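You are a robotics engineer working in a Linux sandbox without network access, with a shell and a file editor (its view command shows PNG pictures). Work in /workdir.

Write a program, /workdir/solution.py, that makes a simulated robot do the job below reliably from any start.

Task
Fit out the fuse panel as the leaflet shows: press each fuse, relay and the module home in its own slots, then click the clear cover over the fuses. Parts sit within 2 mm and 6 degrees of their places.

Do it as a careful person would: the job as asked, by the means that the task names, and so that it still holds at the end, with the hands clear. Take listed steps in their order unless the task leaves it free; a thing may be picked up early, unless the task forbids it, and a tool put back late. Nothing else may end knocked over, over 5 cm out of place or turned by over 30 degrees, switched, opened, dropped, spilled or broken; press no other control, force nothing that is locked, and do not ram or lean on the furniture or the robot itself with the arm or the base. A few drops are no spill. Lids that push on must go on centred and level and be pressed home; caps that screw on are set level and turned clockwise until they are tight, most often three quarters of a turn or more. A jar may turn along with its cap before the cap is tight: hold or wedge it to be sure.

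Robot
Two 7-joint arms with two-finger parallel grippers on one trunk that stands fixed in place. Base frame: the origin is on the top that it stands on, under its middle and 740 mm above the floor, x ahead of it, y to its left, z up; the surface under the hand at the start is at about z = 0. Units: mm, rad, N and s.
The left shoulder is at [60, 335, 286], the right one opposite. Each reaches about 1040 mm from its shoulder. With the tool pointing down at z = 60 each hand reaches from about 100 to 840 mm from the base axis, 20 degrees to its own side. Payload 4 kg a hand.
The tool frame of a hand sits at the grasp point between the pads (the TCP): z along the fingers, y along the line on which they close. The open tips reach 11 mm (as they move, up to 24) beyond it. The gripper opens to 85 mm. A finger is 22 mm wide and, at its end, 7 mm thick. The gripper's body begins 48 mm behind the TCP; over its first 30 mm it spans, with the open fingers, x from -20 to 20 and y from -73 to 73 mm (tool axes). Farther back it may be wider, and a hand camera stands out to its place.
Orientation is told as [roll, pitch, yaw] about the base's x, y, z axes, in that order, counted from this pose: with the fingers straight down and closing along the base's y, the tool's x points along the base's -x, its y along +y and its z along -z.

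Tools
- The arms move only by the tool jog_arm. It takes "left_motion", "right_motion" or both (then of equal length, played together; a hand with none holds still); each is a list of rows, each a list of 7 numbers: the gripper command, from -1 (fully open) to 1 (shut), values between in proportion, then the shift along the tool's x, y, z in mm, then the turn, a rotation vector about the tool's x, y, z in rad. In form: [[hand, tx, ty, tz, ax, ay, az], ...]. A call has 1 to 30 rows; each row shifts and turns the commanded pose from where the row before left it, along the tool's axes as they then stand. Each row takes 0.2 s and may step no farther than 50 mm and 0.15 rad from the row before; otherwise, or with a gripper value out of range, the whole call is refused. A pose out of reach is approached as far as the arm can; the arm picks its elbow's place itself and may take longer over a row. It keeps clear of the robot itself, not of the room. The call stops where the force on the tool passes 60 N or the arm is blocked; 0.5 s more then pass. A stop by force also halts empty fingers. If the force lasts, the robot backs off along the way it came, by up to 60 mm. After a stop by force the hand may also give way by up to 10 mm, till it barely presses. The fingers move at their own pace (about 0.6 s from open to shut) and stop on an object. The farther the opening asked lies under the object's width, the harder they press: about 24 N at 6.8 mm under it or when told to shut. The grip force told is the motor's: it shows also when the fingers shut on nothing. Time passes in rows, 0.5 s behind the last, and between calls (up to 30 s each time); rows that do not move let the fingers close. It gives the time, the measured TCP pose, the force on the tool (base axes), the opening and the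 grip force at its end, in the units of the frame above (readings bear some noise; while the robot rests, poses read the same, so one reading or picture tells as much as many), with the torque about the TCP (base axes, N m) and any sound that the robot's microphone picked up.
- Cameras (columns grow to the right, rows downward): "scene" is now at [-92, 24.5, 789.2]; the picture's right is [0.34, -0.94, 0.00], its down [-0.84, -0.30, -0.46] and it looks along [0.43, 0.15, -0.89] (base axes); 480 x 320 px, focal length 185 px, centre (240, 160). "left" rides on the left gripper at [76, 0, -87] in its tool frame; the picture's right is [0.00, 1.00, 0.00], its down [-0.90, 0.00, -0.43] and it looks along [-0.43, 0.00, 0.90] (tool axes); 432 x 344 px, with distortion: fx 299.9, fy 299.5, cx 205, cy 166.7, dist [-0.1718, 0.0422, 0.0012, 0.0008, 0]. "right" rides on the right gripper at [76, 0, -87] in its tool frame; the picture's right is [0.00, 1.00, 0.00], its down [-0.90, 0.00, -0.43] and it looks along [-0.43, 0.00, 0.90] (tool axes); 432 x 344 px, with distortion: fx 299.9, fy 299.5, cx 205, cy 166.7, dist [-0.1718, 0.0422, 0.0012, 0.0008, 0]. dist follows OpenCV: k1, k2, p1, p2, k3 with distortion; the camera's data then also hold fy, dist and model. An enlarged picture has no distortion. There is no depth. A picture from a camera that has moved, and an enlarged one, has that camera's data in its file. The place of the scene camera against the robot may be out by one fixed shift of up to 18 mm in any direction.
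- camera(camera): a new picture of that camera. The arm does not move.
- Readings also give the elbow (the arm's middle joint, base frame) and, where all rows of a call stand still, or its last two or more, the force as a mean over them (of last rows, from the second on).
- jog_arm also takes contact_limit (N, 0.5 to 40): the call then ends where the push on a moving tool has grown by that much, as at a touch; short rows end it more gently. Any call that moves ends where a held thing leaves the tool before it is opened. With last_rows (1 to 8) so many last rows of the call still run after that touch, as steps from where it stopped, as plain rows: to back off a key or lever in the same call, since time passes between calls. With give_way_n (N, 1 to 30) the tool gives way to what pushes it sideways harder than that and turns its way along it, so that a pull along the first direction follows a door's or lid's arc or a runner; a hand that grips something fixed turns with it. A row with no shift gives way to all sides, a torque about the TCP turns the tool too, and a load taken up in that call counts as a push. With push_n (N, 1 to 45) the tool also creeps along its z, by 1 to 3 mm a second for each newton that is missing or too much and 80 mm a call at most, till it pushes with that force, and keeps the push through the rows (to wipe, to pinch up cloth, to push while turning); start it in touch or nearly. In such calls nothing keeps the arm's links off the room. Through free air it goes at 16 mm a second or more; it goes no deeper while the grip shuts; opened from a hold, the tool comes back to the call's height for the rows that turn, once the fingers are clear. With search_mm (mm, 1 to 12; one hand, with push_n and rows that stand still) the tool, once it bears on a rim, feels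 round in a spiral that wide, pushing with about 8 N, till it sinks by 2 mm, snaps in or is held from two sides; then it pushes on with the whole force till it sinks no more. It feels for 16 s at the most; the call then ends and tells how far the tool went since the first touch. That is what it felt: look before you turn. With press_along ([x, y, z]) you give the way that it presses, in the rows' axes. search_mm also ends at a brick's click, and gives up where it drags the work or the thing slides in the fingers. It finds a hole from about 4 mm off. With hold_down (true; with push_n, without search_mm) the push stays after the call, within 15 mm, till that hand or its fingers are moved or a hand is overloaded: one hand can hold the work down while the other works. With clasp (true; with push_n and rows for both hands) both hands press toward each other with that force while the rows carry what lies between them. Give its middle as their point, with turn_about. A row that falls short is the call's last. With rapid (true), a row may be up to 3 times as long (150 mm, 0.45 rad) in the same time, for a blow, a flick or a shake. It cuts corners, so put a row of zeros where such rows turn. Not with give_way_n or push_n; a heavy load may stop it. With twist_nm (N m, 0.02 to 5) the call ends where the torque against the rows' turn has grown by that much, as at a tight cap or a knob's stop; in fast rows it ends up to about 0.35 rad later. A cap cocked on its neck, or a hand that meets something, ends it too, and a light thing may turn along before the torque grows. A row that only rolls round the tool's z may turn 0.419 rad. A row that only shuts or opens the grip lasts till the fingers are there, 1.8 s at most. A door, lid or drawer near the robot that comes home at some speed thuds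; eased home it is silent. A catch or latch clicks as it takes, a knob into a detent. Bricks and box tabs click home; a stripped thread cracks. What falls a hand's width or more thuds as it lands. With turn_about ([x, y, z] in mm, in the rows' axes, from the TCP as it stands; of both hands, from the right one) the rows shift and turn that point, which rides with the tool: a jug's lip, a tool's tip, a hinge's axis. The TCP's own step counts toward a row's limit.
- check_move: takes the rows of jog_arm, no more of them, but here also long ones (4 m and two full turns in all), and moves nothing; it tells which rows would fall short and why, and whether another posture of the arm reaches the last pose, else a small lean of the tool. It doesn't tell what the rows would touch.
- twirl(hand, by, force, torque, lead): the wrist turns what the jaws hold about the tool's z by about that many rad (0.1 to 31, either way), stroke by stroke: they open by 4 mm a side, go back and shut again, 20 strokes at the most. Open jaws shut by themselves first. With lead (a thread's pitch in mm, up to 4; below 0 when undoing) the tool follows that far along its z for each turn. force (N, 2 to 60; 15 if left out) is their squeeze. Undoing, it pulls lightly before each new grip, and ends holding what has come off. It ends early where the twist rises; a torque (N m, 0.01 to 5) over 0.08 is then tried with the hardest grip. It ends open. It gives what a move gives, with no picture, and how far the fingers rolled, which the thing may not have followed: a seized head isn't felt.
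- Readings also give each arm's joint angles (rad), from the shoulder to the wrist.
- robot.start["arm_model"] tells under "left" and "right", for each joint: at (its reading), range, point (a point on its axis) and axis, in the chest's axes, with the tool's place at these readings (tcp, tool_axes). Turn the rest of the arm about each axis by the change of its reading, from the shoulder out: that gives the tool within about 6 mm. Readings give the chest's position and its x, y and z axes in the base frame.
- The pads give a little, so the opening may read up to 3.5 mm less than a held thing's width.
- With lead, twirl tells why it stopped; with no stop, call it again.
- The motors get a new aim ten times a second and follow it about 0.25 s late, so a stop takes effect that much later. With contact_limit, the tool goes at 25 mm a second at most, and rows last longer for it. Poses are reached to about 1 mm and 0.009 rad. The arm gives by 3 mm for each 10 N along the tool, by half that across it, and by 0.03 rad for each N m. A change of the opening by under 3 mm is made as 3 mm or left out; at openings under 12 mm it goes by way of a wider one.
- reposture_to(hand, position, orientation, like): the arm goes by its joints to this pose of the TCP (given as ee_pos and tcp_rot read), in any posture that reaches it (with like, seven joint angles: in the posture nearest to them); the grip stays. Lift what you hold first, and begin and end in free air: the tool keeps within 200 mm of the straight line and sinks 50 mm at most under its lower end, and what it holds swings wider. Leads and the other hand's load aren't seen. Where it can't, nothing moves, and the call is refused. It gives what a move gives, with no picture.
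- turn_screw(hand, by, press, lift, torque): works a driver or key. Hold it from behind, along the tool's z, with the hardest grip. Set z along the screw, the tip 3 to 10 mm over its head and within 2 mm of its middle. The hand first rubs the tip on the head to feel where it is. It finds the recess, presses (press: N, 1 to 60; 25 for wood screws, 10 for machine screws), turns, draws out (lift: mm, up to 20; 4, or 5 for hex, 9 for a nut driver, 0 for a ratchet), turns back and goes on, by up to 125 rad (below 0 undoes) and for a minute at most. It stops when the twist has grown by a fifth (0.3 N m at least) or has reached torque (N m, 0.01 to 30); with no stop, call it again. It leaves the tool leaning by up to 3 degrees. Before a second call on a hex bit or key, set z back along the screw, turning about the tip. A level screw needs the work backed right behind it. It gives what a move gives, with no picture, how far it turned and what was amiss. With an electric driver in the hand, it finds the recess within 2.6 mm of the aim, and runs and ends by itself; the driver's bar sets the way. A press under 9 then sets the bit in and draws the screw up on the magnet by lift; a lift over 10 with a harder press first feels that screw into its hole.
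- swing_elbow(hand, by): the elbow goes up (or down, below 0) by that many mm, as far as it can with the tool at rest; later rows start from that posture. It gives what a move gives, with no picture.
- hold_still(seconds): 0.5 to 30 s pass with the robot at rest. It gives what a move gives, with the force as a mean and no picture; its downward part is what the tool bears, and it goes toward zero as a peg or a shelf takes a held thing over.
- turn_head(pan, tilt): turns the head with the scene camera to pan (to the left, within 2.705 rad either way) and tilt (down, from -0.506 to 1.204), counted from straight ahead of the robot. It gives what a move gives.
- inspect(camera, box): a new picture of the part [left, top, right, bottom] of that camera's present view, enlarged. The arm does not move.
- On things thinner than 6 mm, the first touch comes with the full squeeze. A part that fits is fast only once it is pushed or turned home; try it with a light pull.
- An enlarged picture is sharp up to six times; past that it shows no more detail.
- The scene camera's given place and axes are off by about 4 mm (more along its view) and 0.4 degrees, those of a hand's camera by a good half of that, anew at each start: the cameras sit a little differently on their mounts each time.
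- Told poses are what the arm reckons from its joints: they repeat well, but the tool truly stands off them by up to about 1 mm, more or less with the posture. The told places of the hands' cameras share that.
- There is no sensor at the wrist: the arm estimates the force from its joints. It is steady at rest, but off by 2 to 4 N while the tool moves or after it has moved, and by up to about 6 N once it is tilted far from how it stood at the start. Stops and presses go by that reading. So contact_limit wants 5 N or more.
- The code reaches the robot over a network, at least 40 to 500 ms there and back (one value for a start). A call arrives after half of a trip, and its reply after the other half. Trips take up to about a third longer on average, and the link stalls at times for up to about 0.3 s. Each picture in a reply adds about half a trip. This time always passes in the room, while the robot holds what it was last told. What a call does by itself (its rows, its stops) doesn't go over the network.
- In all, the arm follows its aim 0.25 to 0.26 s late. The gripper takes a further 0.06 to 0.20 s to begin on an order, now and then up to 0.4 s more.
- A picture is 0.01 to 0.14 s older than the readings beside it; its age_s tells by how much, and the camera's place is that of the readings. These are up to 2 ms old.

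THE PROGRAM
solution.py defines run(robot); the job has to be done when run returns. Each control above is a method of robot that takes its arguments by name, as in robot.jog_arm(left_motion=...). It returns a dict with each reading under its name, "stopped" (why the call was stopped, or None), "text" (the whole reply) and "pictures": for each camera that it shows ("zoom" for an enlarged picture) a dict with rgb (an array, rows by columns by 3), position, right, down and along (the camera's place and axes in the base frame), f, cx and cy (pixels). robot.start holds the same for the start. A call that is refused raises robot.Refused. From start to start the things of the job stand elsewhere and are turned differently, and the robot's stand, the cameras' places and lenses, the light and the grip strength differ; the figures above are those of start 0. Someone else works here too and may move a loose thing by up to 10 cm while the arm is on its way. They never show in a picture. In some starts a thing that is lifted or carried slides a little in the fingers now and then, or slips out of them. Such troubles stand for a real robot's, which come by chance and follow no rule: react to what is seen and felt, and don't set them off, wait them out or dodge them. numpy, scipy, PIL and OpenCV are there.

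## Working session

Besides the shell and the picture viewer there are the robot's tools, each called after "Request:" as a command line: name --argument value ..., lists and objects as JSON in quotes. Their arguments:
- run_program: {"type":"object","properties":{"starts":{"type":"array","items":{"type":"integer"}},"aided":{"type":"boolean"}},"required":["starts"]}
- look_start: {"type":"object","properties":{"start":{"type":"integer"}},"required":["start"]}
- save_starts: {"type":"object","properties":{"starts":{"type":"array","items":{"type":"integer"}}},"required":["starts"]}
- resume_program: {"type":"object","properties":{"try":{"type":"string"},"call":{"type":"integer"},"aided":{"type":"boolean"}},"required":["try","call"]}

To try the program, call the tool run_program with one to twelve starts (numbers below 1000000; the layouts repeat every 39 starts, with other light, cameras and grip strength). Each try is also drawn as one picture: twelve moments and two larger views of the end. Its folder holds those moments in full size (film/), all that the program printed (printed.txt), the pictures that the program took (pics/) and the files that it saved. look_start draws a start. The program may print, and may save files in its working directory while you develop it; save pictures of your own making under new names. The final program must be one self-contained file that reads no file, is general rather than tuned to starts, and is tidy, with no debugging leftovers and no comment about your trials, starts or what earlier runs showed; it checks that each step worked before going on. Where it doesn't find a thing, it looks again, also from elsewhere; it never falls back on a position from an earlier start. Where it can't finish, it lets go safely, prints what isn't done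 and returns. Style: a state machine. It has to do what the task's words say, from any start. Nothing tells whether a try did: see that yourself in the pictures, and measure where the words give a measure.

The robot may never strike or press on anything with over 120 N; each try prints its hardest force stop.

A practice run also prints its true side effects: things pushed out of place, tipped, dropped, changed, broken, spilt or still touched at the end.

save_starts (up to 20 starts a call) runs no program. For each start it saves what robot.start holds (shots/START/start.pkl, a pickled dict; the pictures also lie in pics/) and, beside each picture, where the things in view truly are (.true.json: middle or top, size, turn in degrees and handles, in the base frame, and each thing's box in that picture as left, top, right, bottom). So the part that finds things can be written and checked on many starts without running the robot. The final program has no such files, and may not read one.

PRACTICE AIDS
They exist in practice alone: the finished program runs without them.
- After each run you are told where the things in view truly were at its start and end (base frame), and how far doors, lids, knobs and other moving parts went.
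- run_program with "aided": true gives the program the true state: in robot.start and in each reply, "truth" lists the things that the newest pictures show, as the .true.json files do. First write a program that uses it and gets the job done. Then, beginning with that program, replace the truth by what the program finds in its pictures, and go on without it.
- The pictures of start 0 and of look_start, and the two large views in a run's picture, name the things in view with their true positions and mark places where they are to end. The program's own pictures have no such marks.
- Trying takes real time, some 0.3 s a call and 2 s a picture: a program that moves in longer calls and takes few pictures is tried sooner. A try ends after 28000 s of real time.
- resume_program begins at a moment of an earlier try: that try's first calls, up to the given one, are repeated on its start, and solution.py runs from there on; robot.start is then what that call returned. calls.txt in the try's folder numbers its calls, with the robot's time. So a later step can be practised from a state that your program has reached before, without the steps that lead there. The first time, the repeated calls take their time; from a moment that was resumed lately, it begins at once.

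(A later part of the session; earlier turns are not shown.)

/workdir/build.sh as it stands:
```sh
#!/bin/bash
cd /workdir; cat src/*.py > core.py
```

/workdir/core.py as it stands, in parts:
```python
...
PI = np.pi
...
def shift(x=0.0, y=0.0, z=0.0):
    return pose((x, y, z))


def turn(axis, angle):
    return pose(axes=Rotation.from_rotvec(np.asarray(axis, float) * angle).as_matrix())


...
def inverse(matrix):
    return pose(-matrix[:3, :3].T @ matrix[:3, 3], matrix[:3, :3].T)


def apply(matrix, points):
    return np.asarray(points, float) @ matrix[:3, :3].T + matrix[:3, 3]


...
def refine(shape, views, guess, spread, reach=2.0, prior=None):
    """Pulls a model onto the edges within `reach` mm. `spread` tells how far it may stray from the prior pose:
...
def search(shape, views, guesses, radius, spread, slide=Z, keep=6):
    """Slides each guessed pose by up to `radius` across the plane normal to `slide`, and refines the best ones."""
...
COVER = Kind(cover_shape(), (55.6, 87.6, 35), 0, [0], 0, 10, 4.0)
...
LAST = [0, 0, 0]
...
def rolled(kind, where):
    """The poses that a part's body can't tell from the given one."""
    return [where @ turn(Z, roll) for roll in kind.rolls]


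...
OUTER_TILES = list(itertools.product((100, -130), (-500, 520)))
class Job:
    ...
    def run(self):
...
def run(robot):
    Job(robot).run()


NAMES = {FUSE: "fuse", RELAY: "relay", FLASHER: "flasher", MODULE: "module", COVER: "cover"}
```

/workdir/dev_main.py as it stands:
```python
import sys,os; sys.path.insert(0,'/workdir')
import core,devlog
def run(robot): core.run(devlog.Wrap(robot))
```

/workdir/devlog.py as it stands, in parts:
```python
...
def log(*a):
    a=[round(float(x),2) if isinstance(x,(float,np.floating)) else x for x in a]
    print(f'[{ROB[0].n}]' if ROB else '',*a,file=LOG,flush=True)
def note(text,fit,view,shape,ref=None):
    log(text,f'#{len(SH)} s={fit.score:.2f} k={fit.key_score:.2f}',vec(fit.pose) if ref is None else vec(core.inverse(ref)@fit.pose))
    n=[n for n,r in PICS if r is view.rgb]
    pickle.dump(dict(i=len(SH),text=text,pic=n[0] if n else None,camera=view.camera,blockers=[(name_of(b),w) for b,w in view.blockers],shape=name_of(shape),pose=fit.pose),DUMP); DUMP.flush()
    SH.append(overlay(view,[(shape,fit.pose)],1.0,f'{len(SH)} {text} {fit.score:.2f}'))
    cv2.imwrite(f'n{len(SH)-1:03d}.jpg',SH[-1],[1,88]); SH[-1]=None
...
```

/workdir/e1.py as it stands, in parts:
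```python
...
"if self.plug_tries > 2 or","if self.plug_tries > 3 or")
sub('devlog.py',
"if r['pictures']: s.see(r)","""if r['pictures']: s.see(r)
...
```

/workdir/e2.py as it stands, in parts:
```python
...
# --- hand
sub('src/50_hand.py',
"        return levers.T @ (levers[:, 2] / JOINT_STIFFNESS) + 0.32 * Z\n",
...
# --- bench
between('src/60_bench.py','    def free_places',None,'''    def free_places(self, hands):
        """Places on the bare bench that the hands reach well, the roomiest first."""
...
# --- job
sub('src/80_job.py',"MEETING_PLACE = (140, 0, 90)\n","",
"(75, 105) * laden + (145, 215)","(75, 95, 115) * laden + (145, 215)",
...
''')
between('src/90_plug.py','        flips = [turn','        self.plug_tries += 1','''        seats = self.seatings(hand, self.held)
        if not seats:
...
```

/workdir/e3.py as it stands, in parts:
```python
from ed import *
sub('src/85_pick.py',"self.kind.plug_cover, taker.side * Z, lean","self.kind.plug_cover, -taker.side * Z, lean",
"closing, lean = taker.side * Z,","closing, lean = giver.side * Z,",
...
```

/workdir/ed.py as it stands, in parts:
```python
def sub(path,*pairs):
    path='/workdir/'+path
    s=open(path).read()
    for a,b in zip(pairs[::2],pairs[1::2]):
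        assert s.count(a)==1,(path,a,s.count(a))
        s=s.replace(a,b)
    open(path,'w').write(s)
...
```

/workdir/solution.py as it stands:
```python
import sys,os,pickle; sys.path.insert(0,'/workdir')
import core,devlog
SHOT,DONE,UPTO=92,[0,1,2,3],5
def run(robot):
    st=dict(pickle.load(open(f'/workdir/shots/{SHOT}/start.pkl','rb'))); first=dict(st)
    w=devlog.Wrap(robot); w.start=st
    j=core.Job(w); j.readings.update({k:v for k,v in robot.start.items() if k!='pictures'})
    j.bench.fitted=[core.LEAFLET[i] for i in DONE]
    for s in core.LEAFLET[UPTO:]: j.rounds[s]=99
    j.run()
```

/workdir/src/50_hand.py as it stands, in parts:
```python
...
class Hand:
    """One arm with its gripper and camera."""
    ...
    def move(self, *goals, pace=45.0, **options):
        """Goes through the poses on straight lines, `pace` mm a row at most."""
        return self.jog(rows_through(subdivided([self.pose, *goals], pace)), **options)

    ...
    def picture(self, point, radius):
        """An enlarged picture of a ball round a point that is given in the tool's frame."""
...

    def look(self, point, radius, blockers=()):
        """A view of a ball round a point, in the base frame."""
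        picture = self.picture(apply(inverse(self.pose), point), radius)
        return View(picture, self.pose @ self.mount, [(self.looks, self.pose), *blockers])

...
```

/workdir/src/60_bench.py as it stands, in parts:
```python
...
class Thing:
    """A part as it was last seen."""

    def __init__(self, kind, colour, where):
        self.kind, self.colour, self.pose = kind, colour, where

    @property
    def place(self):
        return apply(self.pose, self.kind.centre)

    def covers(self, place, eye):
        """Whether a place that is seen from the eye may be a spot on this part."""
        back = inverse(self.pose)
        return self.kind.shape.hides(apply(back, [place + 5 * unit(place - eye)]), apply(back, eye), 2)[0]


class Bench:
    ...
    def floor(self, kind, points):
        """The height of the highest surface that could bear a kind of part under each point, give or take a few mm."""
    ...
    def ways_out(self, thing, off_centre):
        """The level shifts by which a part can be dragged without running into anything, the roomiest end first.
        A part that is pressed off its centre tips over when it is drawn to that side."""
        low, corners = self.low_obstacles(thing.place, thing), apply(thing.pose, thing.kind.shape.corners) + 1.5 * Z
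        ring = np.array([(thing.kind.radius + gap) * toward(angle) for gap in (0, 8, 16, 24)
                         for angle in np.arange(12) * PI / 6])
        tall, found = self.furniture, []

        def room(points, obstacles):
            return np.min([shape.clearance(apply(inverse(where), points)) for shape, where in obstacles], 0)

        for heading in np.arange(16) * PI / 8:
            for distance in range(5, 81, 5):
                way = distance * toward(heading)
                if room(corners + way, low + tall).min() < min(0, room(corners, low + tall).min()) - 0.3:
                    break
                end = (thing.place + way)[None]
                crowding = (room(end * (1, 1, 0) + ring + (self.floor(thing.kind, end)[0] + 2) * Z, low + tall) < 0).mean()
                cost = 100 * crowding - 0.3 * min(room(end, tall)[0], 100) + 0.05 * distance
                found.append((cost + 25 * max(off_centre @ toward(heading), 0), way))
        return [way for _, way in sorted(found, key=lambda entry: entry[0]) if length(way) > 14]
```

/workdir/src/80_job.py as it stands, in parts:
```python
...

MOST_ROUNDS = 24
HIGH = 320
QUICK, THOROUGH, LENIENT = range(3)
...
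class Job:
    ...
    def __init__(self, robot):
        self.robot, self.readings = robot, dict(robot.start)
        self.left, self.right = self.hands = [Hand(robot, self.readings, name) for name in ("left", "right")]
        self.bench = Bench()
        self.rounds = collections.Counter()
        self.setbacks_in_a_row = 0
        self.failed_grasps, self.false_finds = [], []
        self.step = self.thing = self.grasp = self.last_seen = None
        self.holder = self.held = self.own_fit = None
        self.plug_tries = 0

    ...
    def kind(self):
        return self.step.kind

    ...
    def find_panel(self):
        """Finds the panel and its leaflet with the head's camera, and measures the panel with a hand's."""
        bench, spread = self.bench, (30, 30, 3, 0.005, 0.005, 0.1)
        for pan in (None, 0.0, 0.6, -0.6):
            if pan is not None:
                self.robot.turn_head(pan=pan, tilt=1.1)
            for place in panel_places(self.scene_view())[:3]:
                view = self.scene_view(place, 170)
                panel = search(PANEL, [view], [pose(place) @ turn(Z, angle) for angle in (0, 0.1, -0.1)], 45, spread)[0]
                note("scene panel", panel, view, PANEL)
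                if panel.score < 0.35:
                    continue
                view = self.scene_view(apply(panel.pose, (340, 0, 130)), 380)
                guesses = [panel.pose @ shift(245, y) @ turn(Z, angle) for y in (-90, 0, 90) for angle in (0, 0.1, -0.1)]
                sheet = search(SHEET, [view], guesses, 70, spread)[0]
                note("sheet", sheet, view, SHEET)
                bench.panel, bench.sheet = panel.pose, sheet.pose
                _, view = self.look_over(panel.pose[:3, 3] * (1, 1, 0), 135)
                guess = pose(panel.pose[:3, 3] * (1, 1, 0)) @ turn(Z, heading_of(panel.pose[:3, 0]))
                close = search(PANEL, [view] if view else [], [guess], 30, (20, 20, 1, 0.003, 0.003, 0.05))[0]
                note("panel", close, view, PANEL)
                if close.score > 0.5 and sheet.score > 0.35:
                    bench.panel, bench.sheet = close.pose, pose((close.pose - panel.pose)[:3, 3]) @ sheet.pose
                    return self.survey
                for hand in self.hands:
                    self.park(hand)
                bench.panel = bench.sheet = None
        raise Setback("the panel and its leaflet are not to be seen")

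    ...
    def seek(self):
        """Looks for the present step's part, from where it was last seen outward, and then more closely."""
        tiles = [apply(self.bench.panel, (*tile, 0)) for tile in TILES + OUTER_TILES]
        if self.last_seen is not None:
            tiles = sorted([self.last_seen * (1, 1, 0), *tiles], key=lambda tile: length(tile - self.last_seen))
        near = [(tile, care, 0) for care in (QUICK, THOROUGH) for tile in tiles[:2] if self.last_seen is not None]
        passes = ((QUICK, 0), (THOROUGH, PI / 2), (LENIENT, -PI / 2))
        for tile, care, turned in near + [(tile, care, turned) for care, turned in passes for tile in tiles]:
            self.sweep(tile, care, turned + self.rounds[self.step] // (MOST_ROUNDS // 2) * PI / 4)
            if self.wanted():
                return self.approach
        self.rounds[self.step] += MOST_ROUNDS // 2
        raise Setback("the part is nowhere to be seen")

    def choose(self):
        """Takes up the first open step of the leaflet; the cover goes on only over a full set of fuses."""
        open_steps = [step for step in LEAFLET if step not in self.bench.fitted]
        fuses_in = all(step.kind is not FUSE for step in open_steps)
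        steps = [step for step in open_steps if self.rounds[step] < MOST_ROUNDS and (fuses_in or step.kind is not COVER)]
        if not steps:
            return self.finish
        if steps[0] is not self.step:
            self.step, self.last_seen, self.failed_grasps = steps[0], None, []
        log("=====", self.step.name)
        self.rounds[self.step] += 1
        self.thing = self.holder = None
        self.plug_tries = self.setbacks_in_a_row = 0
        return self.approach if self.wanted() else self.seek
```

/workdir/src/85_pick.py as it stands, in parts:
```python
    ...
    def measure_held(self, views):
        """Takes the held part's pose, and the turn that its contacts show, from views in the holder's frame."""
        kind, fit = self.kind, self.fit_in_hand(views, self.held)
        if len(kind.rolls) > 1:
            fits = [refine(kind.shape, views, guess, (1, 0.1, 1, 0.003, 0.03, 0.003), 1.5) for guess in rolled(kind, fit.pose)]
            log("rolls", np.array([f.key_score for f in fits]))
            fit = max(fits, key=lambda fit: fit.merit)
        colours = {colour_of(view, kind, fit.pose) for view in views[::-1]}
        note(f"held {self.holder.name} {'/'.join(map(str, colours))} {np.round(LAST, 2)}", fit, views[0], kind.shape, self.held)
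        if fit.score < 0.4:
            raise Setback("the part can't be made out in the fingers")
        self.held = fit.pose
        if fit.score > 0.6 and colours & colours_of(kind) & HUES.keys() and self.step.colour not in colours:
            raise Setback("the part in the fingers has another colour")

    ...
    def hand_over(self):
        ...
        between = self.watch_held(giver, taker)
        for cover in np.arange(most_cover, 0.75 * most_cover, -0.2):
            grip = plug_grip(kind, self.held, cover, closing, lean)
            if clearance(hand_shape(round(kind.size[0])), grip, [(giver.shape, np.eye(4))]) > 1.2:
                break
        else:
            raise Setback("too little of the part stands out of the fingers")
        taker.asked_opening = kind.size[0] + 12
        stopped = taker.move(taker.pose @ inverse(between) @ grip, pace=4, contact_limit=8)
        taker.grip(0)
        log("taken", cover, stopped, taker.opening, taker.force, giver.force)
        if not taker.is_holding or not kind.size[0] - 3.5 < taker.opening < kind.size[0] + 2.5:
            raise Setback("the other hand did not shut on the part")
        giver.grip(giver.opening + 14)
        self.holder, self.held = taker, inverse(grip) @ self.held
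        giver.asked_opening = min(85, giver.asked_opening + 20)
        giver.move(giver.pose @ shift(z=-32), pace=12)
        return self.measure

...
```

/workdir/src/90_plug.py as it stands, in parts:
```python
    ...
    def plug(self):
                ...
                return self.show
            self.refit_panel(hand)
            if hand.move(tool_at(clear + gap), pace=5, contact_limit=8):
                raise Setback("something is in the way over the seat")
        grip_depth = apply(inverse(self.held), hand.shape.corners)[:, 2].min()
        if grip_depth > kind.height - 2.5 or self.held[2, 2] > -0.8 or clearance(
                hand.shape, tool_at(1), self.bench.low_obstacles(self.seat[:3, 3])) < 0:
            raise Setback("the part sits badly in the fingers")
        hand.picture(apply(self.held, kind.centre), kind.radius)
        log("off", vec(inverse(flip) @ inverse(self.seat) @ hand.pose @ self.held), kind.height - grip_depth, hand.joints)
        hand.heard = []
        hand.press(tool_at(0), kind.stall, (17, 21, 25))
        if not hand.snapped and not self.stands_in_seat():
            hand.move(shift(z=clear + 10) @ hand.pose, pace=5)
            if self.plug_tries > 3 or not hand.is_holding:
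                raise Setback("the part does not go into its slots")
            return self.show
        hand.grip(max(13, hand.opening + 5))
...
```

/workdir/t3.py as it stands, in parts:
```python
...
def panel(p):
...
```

Request:
resume_program --try "runs/032_start92" --call 270 --aided true

```text
start 92: the program ran to its end; ended at 516 s after 137 calls; force stops 0; side effects: none; picture: runs/034_start92/film.png
truly, at the start (base frame, mm): red fuse middle [395.0, 453.0, 2.0], turned 115.0 degrees; orange fuse middle [466.0, 290.0, 2.0], turned 121.0 degrees; green fuse middle [485.0, 224.0, 2.0], turned -10.0 degrees; blue fuse middle [246.0, 92.0, 18.0], turned 90.0 degrees; black relay middle [174.0, -184.0, 14.0], turned -169.0 degrees; blue relay middle [430.0, 33.0, 14.0], turned 37.0 degrees; black relay middle [381.0, 157.0, 14.0], turned 143.0 degrees; flasher relay middle [372.0, 65.0, 15.0], turned -176.0 degrees; ignition module middle [461.0, 149.0, 12.0], turned 99.0 degrees; fuse cover middle [390.0, 266.0, 18.0], turned 45.0 degrees; ignition holder middle [377.0, -52.0, 7.0], turned -90.0 degrees; fuse holder middle [268.0, 333.0, 7.0], turned -90.0 degrees; relay holder middle [264.0, -62.0, 7.0], turned -90.0 degrees; fuse panel leaflet middle [623.0, 168.0, 133.0], turned -94.0 degrees; red banded input gear middle [312.0, -252.0, 10.0], turned -90.0 degrees; input shaft middle [442.0, -325.0, 59.0], turned -90.0 degrees
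truly, at the end (base frame, mm): red fuse middle [260.0, 210.0, 32.0], turned 90.0 degrees; orange fuse middle [260.0, 183.0, 32.0], turned 90.0 degrees; green fuse middle [260.0, 156.0, 32.0], turned 90.0 degrees; yellow fuse middle [234.0, 209.0, 32.0], turned 90.0 degrees; blue fuse middle [234.0, 183.0, 32.0], turned -90.0 degrees; black relay middle [174.0, -184.0, 14.0], turned -169.0 degrees; blue relay middle [430.0, 33.0, 14.0], turned 37.0 degrees; black relay middle [381.0, 157.0, 14.0], turned 143.0 degrees; flasher relay middle [372.0, 65.0, 15.0], turned -176.0 degrees; ignition module middle [461.0, 149.0, 12.0], turned 99.0 degrees; fuse cover middle [390.0, 266.0, 18.0], turned 45.0 degrees; output shaft middle [442.0, -379.0, 59.0], turned -90.0 degrees; blue banded output gear middle [267.0, -707.0, 10.0], turned -90.0 degrees; large knurled nut middle [432.0, -467.0, 8.0], turned 180.0 degrees; white banded output gear middle [372.0, -717.0, 10.0], turned -90.0 degrees; ball bearing middle [347.0, -397.0, 5.0], turned -90.0 degrees
Not done: purple fuse (TAIL 3), black relay (START), blue relay (BEAM), black relay (HORN), ignition module, flasher relay, fuse cover
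```

Request:
resume_program --try "runs/032_start92" --call 284 --aided true

```text
start 92: the program ran to its end; ended at 539 s after 137 calls; force stops 0; side effects: none; picture: runs/035_start92/film.png
truly, at the start (base frame, mm): red fuse middle [395.0, 453.0, 2.0], turned 115.0 degrees; orange fuse middle [466.0, 290.0, 2.0], turned 121.0 degrees; green fuse middle [485.0, 224.0, 2.0], turned -10.0 degrees; blue fuse middle [246.0, 92.0, 18.0], turned 90.0 degrees; black relay middle [174.0, -184.0, 14.0], turned -169.0 degrees; blue relay middle [430.0, 33.0, 14.0], turned 37.0 degrees; black relay middle [381.0, 157.0, 14.0], turned 143.0 degrees; flasher relay middle [372.0, 65.0, 15.0], turned -176.0 degrees; ignition module middle [461.0, 149.0, 12.0], turned 99.0 degrees; fuse cover middle [390.0, 266.0, 18.0], turned 45.0 degrees; ignition holder middle [377.0, -52.0, 7.0], turned -90.0 degrees; fuse holder middle [268.0, 333.0, 7.0], turned -90.0 degrees; relay holder middle [264.0, -62.0, 7.0], turned -90.0 degrees; fuse panel leaflet middle [623.0, 168.0, 133.0], turned -94.0 degrees; red banded input gear middle [312.0, -252.0, 10.0], turned -90.0 degrees; input shaft middle [442.0, -325.0, 59.0], turned -90.0 degrees
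truly, at the end (base frame, mm): red fuse middle [260.0, 210.0, 32.0], turned 90.0 degrees; orange fuse middle [260.0, 183.0, 32.0], turned 90.0 degrees; green fuse middle [260.0, 156.0, 32.0], turned 90.0 degrees; yellow fuse middle [234.0, 209.0, 32.0], turned 90.0 degrees; blue fuse middle [234.0, 183.0, 32.0], turned -90.0 degrees; purple fuse middle [108.0, 223.0, 2.0], turned 7.0 degrees; black relay middle [174.0, -184.0, 14.0], turned -169.0 degrees; blue relay middle [430.0, 33.0, 14.0], turned 37.0 degrees; black relay middle [381.0, 157.0, 14.0], turned 143.0 degrees; flasher relay middle [372.0, 65.0, 15.0], turned -176.0 degrees; ignition module middle [461.0, 149.0, 12.0], turned 99.0 degrees; fuse cover middle [390.0, 266.0, 18.0], turned 45.0 degrees; output shaft middle [442.0, -379.0, 59.0], turned -90.0 degrees; blue banded output gear middle [267.0, -707.0, 10.0], turned -90.0 degrees; large knurled nut middle [432.0, -467.0, 8.0], turned 180.0 degrees; white banded output gear middle [372.0, -717.0, 10.0], turned -90.0 degrees
Not done: purple fuse (TAIL 3), black relay (START), blue relay (BEAM), black relay (HORN), ignition module, flasher relay, fuse cover
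```

```bash
cd /workdir && cat > final.py <<'E'
"""core.py without the dev hooks -> solution.py"""
import ast,re,subprocess
subprocess.run('./build.sh')
src=open('core.py').read(); lines=src.split('\n'); drop=set()
for n in ast.walk(ast.parse(src)):
    if isinstance(n,ast.Expr) and isinstance(n.value,ast.Call) and getattr(n.value.func,'id','') in('log','note','show'):
        drop|=set(range(n.lineno-1,n.end_lineno))
    if isinstance(n,ast.Assign) and re.match(r'(LAST|NAMES)\b',lines[n.lineno-1].strip()):
        drop|=set(range(n.lineno-1,n.end_lineno))
out='\n'.join(l for i,l in enumerate(lines) if i not in drop).rstrip()+'\n'
ast.parse(out)
for w in ('LAST','NAMES','truth','vec(','log(','note('):
    for l in out.split('\n'):
        if re.search(r'(?<![\w.])'+re.escape(w),l): print('LEFT:',l)
for i,l in enumerate(out.split('\n')):
    if len(l)>120: print('LONG',i+1,len(l),l.strip()[:80])
open('solution.py','w').write(out); print(len(out.split('\n')),'lines')
# unused names
t=ast.parse(out); words=re.findall(r'\w+',out)
import collections; c=collections.Counter(words)
for n in ast.walk(t):
    if isinstance(n,(ast.FunctionDef,ast.ClassDef)) and c[n.name]<2 and not n.name.startswith('__'): print('unused',n.name)
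    if isinstance(n,ast.Name) and isinstance(n.ctx,ast.Store) and c[n.id]<2: print('unused',n.id)
    if isinstance(n,ast.Attribute) and isinstance(n.ctx,ast.Store) and c[n.attr]<2: print('unused',n.attr)
    if isinstance(n,ast.FunctionDef):
        st={m.id for m in ast.walk(n) if isinstance(m,ast.Name) and isinstance(m.ctx,ast.Store)}|{a.arg for a in n.args.args}
        ld={m.id for m in ast.walk(n) if isinstance(m,ast.Name) and isinstance(m.ctx,ast.Load)}
        for v in st-ld-{'_','self'}: print('unused local',n.name,v)
E
python final.py; grep -n "\.force\b" solution.py
```

```text
LONG 946 123 crowding = (room(end * (1, 1, 0) + ring + (self.floor(thing.kind, end)[0] + 2) *
LONG 1340 121 guesses = [panel.pose @ shift(245, y) @ turn(Z, angle) for y in (-90, 0, 90) for
LONG 1433 121 steps = [step for step in open_steps if self.rounds[step] < MOST_ROUNDS and (fus
LONG 1613 127 fits = [refine(kind.shape, views, guess, (1, 0.1, 1, 0.003, 0.03, 0.003), 1.5) f
1830 lines
unused local hand_over stopped
```

```bash
cd /workdir && python - <<'E'
from ed import *
sub('src/60_bench.py','''                crowding = (room(end * (1, 1, 0) + ring + (self.floor(thing.kind, end)[0] + 2) * Z, low + tall) < 0).mean()
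''','''                around = end * (1, 1, 0) + ring + (self.floor(thing.kind, end)[0] + 2) * Z
                crowding = (room(around, low + tall) < 0).mean()
''')
sub('src/80_job.py','''                guesses = [panel.pose @ shift(245, y) @ turn(Z, angle) for y in (-90, 0, 90) for angle in (0, 0.1, -0.1)]
''','''                guesses = [panel.pose @ shift(245, y) @ turn(Z, angle)
                           for y in (-90, 0, 90) for angle in (0, 0.1, -0.1)]
''','''        steps = [step for step in open_steps if self.rounds[step] < MOST_ROUNDS and (fuses_in or step.kind is not COVER)]
''','''        steps = [step for step in open_steps if (fuses_in or step.kind is not COVER)
                 and self.rounds[step] < MOST_ROUNDS and self.vain_searches[step] < MOST_VAIN_SEARCHES]
''','MOST_ROUNDS = 24\n','MOST_ROUNDS, MOST_VAIN_SEARCHES = 24, 2\n',
'''        self.rounds = collections.Counter()
''','''        self.rounds, self.vain_searches = collections.Counter(), collections.Counter()
''','turned + self.rounds[self.step] // (MOST_ROUNDS // 2) * PI / 4)','turned + self.vain_searches[self.step] * PI / 4)',
'        self.rounds[self.step] += MOST_ROUNDS // 2\n','        self.vain_searches[self.step] += 1\n')
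sub('src/85_pick.py','''            fits = [refine(kind.shape, views, guess, (1, 0.1, 1, 0.003, 0.03, 0.003), 1.5) for guess in rolled(kind, fit.pose)]
''','''            fits = [refine(kind.shape, views, guess, (1, 0.1, 1, 0.003, 0.03, 0.003), 1.5)
                    for guess in rolled(kind, fit.pose)]
''','        stopped = taker.move(taker.pose @ inverse(between) @ grip','        taker.move(taker.pose @ inverse(between) @ grip',
'log("taken", cover, stopped,','log("taken", cover,')
sub('src/50_hand.py','''    @property
    def force(self):
        return np.array(self.readings[self.name + "_ft_force"], float)

''','','''    def look(self, point, radius, blockers=()):''','''    def locate(self):
        """Learns the tool's exact pose from the data that come with a picture."""
        self.picture((0, 0, 0), 20)

    def look(self, point, radius, blockers=()):''')
sub('src/90_plug.py','        hand.picture(apply(self.held, kind.centre), kind.radius)\n','        hand.locate()\n')
open('devlog.py','a').write('''core.Hand.force=property(lambda s: np.array(s.readings[s.name+"_ft_force"],float))\n''')
E
python final.py; python -c "import solution" && cp solution.py sol_v1.py
```

```text
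1834 lines
```

Request:
run_program --starts '[80,81]'

```text
start 80: the program ran to its end; ended at 1695 s after 1072 calls; force stops 0; side effects: none; picture: runs/036_start80/film.png
truly, at the start (base frame, mm): green fuse middle [369.0, 376.0, 2.0], turned -158.0 degrees; yellow fuse middle [357.0, 438.0, 2.0], turned 82.0 degrees; blue fuse middle [455.0, 449.0, 2.0], turned 116.0 degrees; black relay middle [279.0, 25.0, 14.0], turned 12.0 degrees; blue relay middle [396.0, 300.0, 14.0], turned -153.0 degrees; black relay middle [208.0, 0.0, 14.0], turned -164.0 degrees; flasher relay middle [142.0, 123.0, 15.0], turned 160.0 degrees; ignition module middle [451.0, 167.0, 12.0], turned 99.0 degrees; ignition holder middle [377.0, 148.0, 7.0], turned -90.0 degrees; input shaft middle [442.0, -125.0, 59.0], turned -90.0 degrees; red banded input gear middle [312.0, -52.0, 10.0], turned -90.0 degrees; relay holder middle [264.0, 138.0, 7.0], turned -90.0 degrees; yellow banded input gear middle [357.0, -117.0, 10.0], turned -90.0 degrees; output shaft middle [442.0, -179.0, 59.0], turned -90.0 degrees; blue banded input gear middle [267.0, -122.0, 10.0], turned -90.0 degrees; shaft block middle [442.0, -152.0, 12.0], turned -90.0 degrees
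truly, at the end (base frame, mm): orange fuse middle [260.0, 383.0, 32.0], turned 90.0 degrees; green fuse middle [260.0, 356.0, 32.0], turned 90.0 degrees; yellow fuse middle [234.0, 410.0, 32.0], turned -90.0 degrees; blue fuse middle [234.0, 383.0, 32.0], turned -90.0 degrees; black relay middle [307.0, 318.0, 30.0], turned -90.0 degrees; blue relay middle [307.0, 364.0, 30.0], turned -90.0 degrees; black relay middle [307.0, 410.0, 30.0], turned -90.0 degrees; flasher relay middle [307.0, 268.0, 34.0], turned -90.0 degrees; ignition module middle [249.0, 282.0, 39.0], turned -90.0 degrees; fuse cover middle [245.0, 383.0, 40.0], turned -90.0 degrees; fuse holder middle [268.0, 533.0, 7.0], turned -90.0 degrees; yellow banded output gear middle [272.0, -612.0, 10.0], turned -90.0 degrees; blue banded output gear middle [267.0, -507.0, 10.0], turned -90.0 degrees; white banded output gear middle [372.0, -517.0, 10.0], turned -90.0 degrees; bearing plate middle [462.0, -536.0, 6.0], turned -90.0 degrees
yellow fuse (FAN 20): the right hand did not get where it was sent (stopped in row 6 (right hand): the held thing left the tool; the commanded pose is now the measured one)
blue fuse (IGN 15): the left hand did not get where it was sent (stopped in row 16 (left hand): the held thing left the tool; the commanded pose is now the measured one)
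blue fuse (IGN 15): the part is no longer there
black relay (START): the right hand did not get where it was sent (stopped in row 9 (right hand): the held thing left the tool; the commanded pose is now the measured one)
blue relay (BEAM): the right hand did not get where it was sent (stopped in row 4 (right hand): the held thing left the tool; the commanded pose is now the measured one)
The fuse panel is fitted out.

start 81: the program ran to its end; ended at 1257 s after 878 calls; force stops 0; side effects: none; picture: runs/036_start81/film.png
truly, at the start (base frame, mm): orange fuse middle [413.0, 431.0, 2.0], turned 16.0 degrees; purple fuse middle [374.0, 574.0, 2.0], turned -71.0 degrees; black relay middle [444.0, 160.0, 14.0], turned 45.0 degrees; blue relay middle [429.0, 257.0, 14.0], turned -146.0 degrees; black relay middle [441.0, 95.0, 14.0], turned 78.0 degrees; flasher relay middle [142.0, 115.0, 15.0], turned 77.0 degrees; ignition module middle [429.0, 342.0, 12.0], turned 102.0 degrees; fuse cover middle [430.0, 602.0, 18.0], turned 114.0 degrees; input shaft middle [442.0, -125.0, 59.0], turned -90.0 degrees; red banded input gear middle [312.0, -52.0, 10.0], turned -90.0 degrees; ignition holder middle [377.0, 148.0, 7.0], turned -90.0 degrees; yellow banded input gear middle [357.0, -117.0, 10.0], turned -90.0 degrees; output shaft middle [442.0, -179.0, 59.0], turned -90.0 degrees; relay holder middle [264.0, 138.0, 7.0], turned -90.0 degrees; shaft block middle [442.0, -152.0, 12.0], turned -90.0 degrees; blue banded input gear middle [267.0, -122.0, 10.0], turned -90.0 degrees
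truly, at the end (base frame, mm): orange fuse middle [260.0, 383.0, 32.0], turned 90.0 degrees; green fuse middle [260.0, 356.0, 32.0], turned 90.0 degrees; purple fuse middle [234.0, 356.0, 32.0], turned 90.0 degrees; black relay middle [307.0, 318.0, 30.0], turned -90.0 degrees; blue relay middle [307.0, 364.0, 30.0], turned -91.0 degrees; black relay middle [307.0, 410.0, 30.0], turned -90.0 degrees; flasher relay middle [307.0, 268.0, 34.0], turned -90.0 degrees; ignition module middle [249.0, 282.0, 39.0], turned -90.0 degrees; fuse cover middle [245.0, 383.0, 40.0], turned -90.0 degrees; fuse holder middle [268.0, 533.0, 7.0], turned -90.0 degrees; yellow banded output gear middle [272.0, -612.0, 10.0], turned -90.0 degrees; blue banded output gear middle [267.0, -507.0, 10.0], turned -90.0 degrees; white banded output gear middle [372.0, -517.0, 10.0], turned -90.0 degrees; bearing plate middle [462.0, -536.0, 6.0], turned -90.0 degrees; fuse panel leaflet middle [616.0, 353.0, 133.0], turned -92.0 degrees
green fuse (MAIN 30): the left hand did not get where it was sent (stopped in row 27 (left hand): the held thing left the tool; the commanded pose is now the measured one)
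purple fuse (TAIL 3): the right hand did not get where it was sent (stopped in row 8 (right hand): the held thing left the tool; the commanded pose is now the measured one)
blue relay (BEAM): the hand does not reach the seat with the part held so
The fuse panel is fitted out.
```

```bash
cd /workdir && cp dev_main.py solution.py
```

```text
(no output)
```

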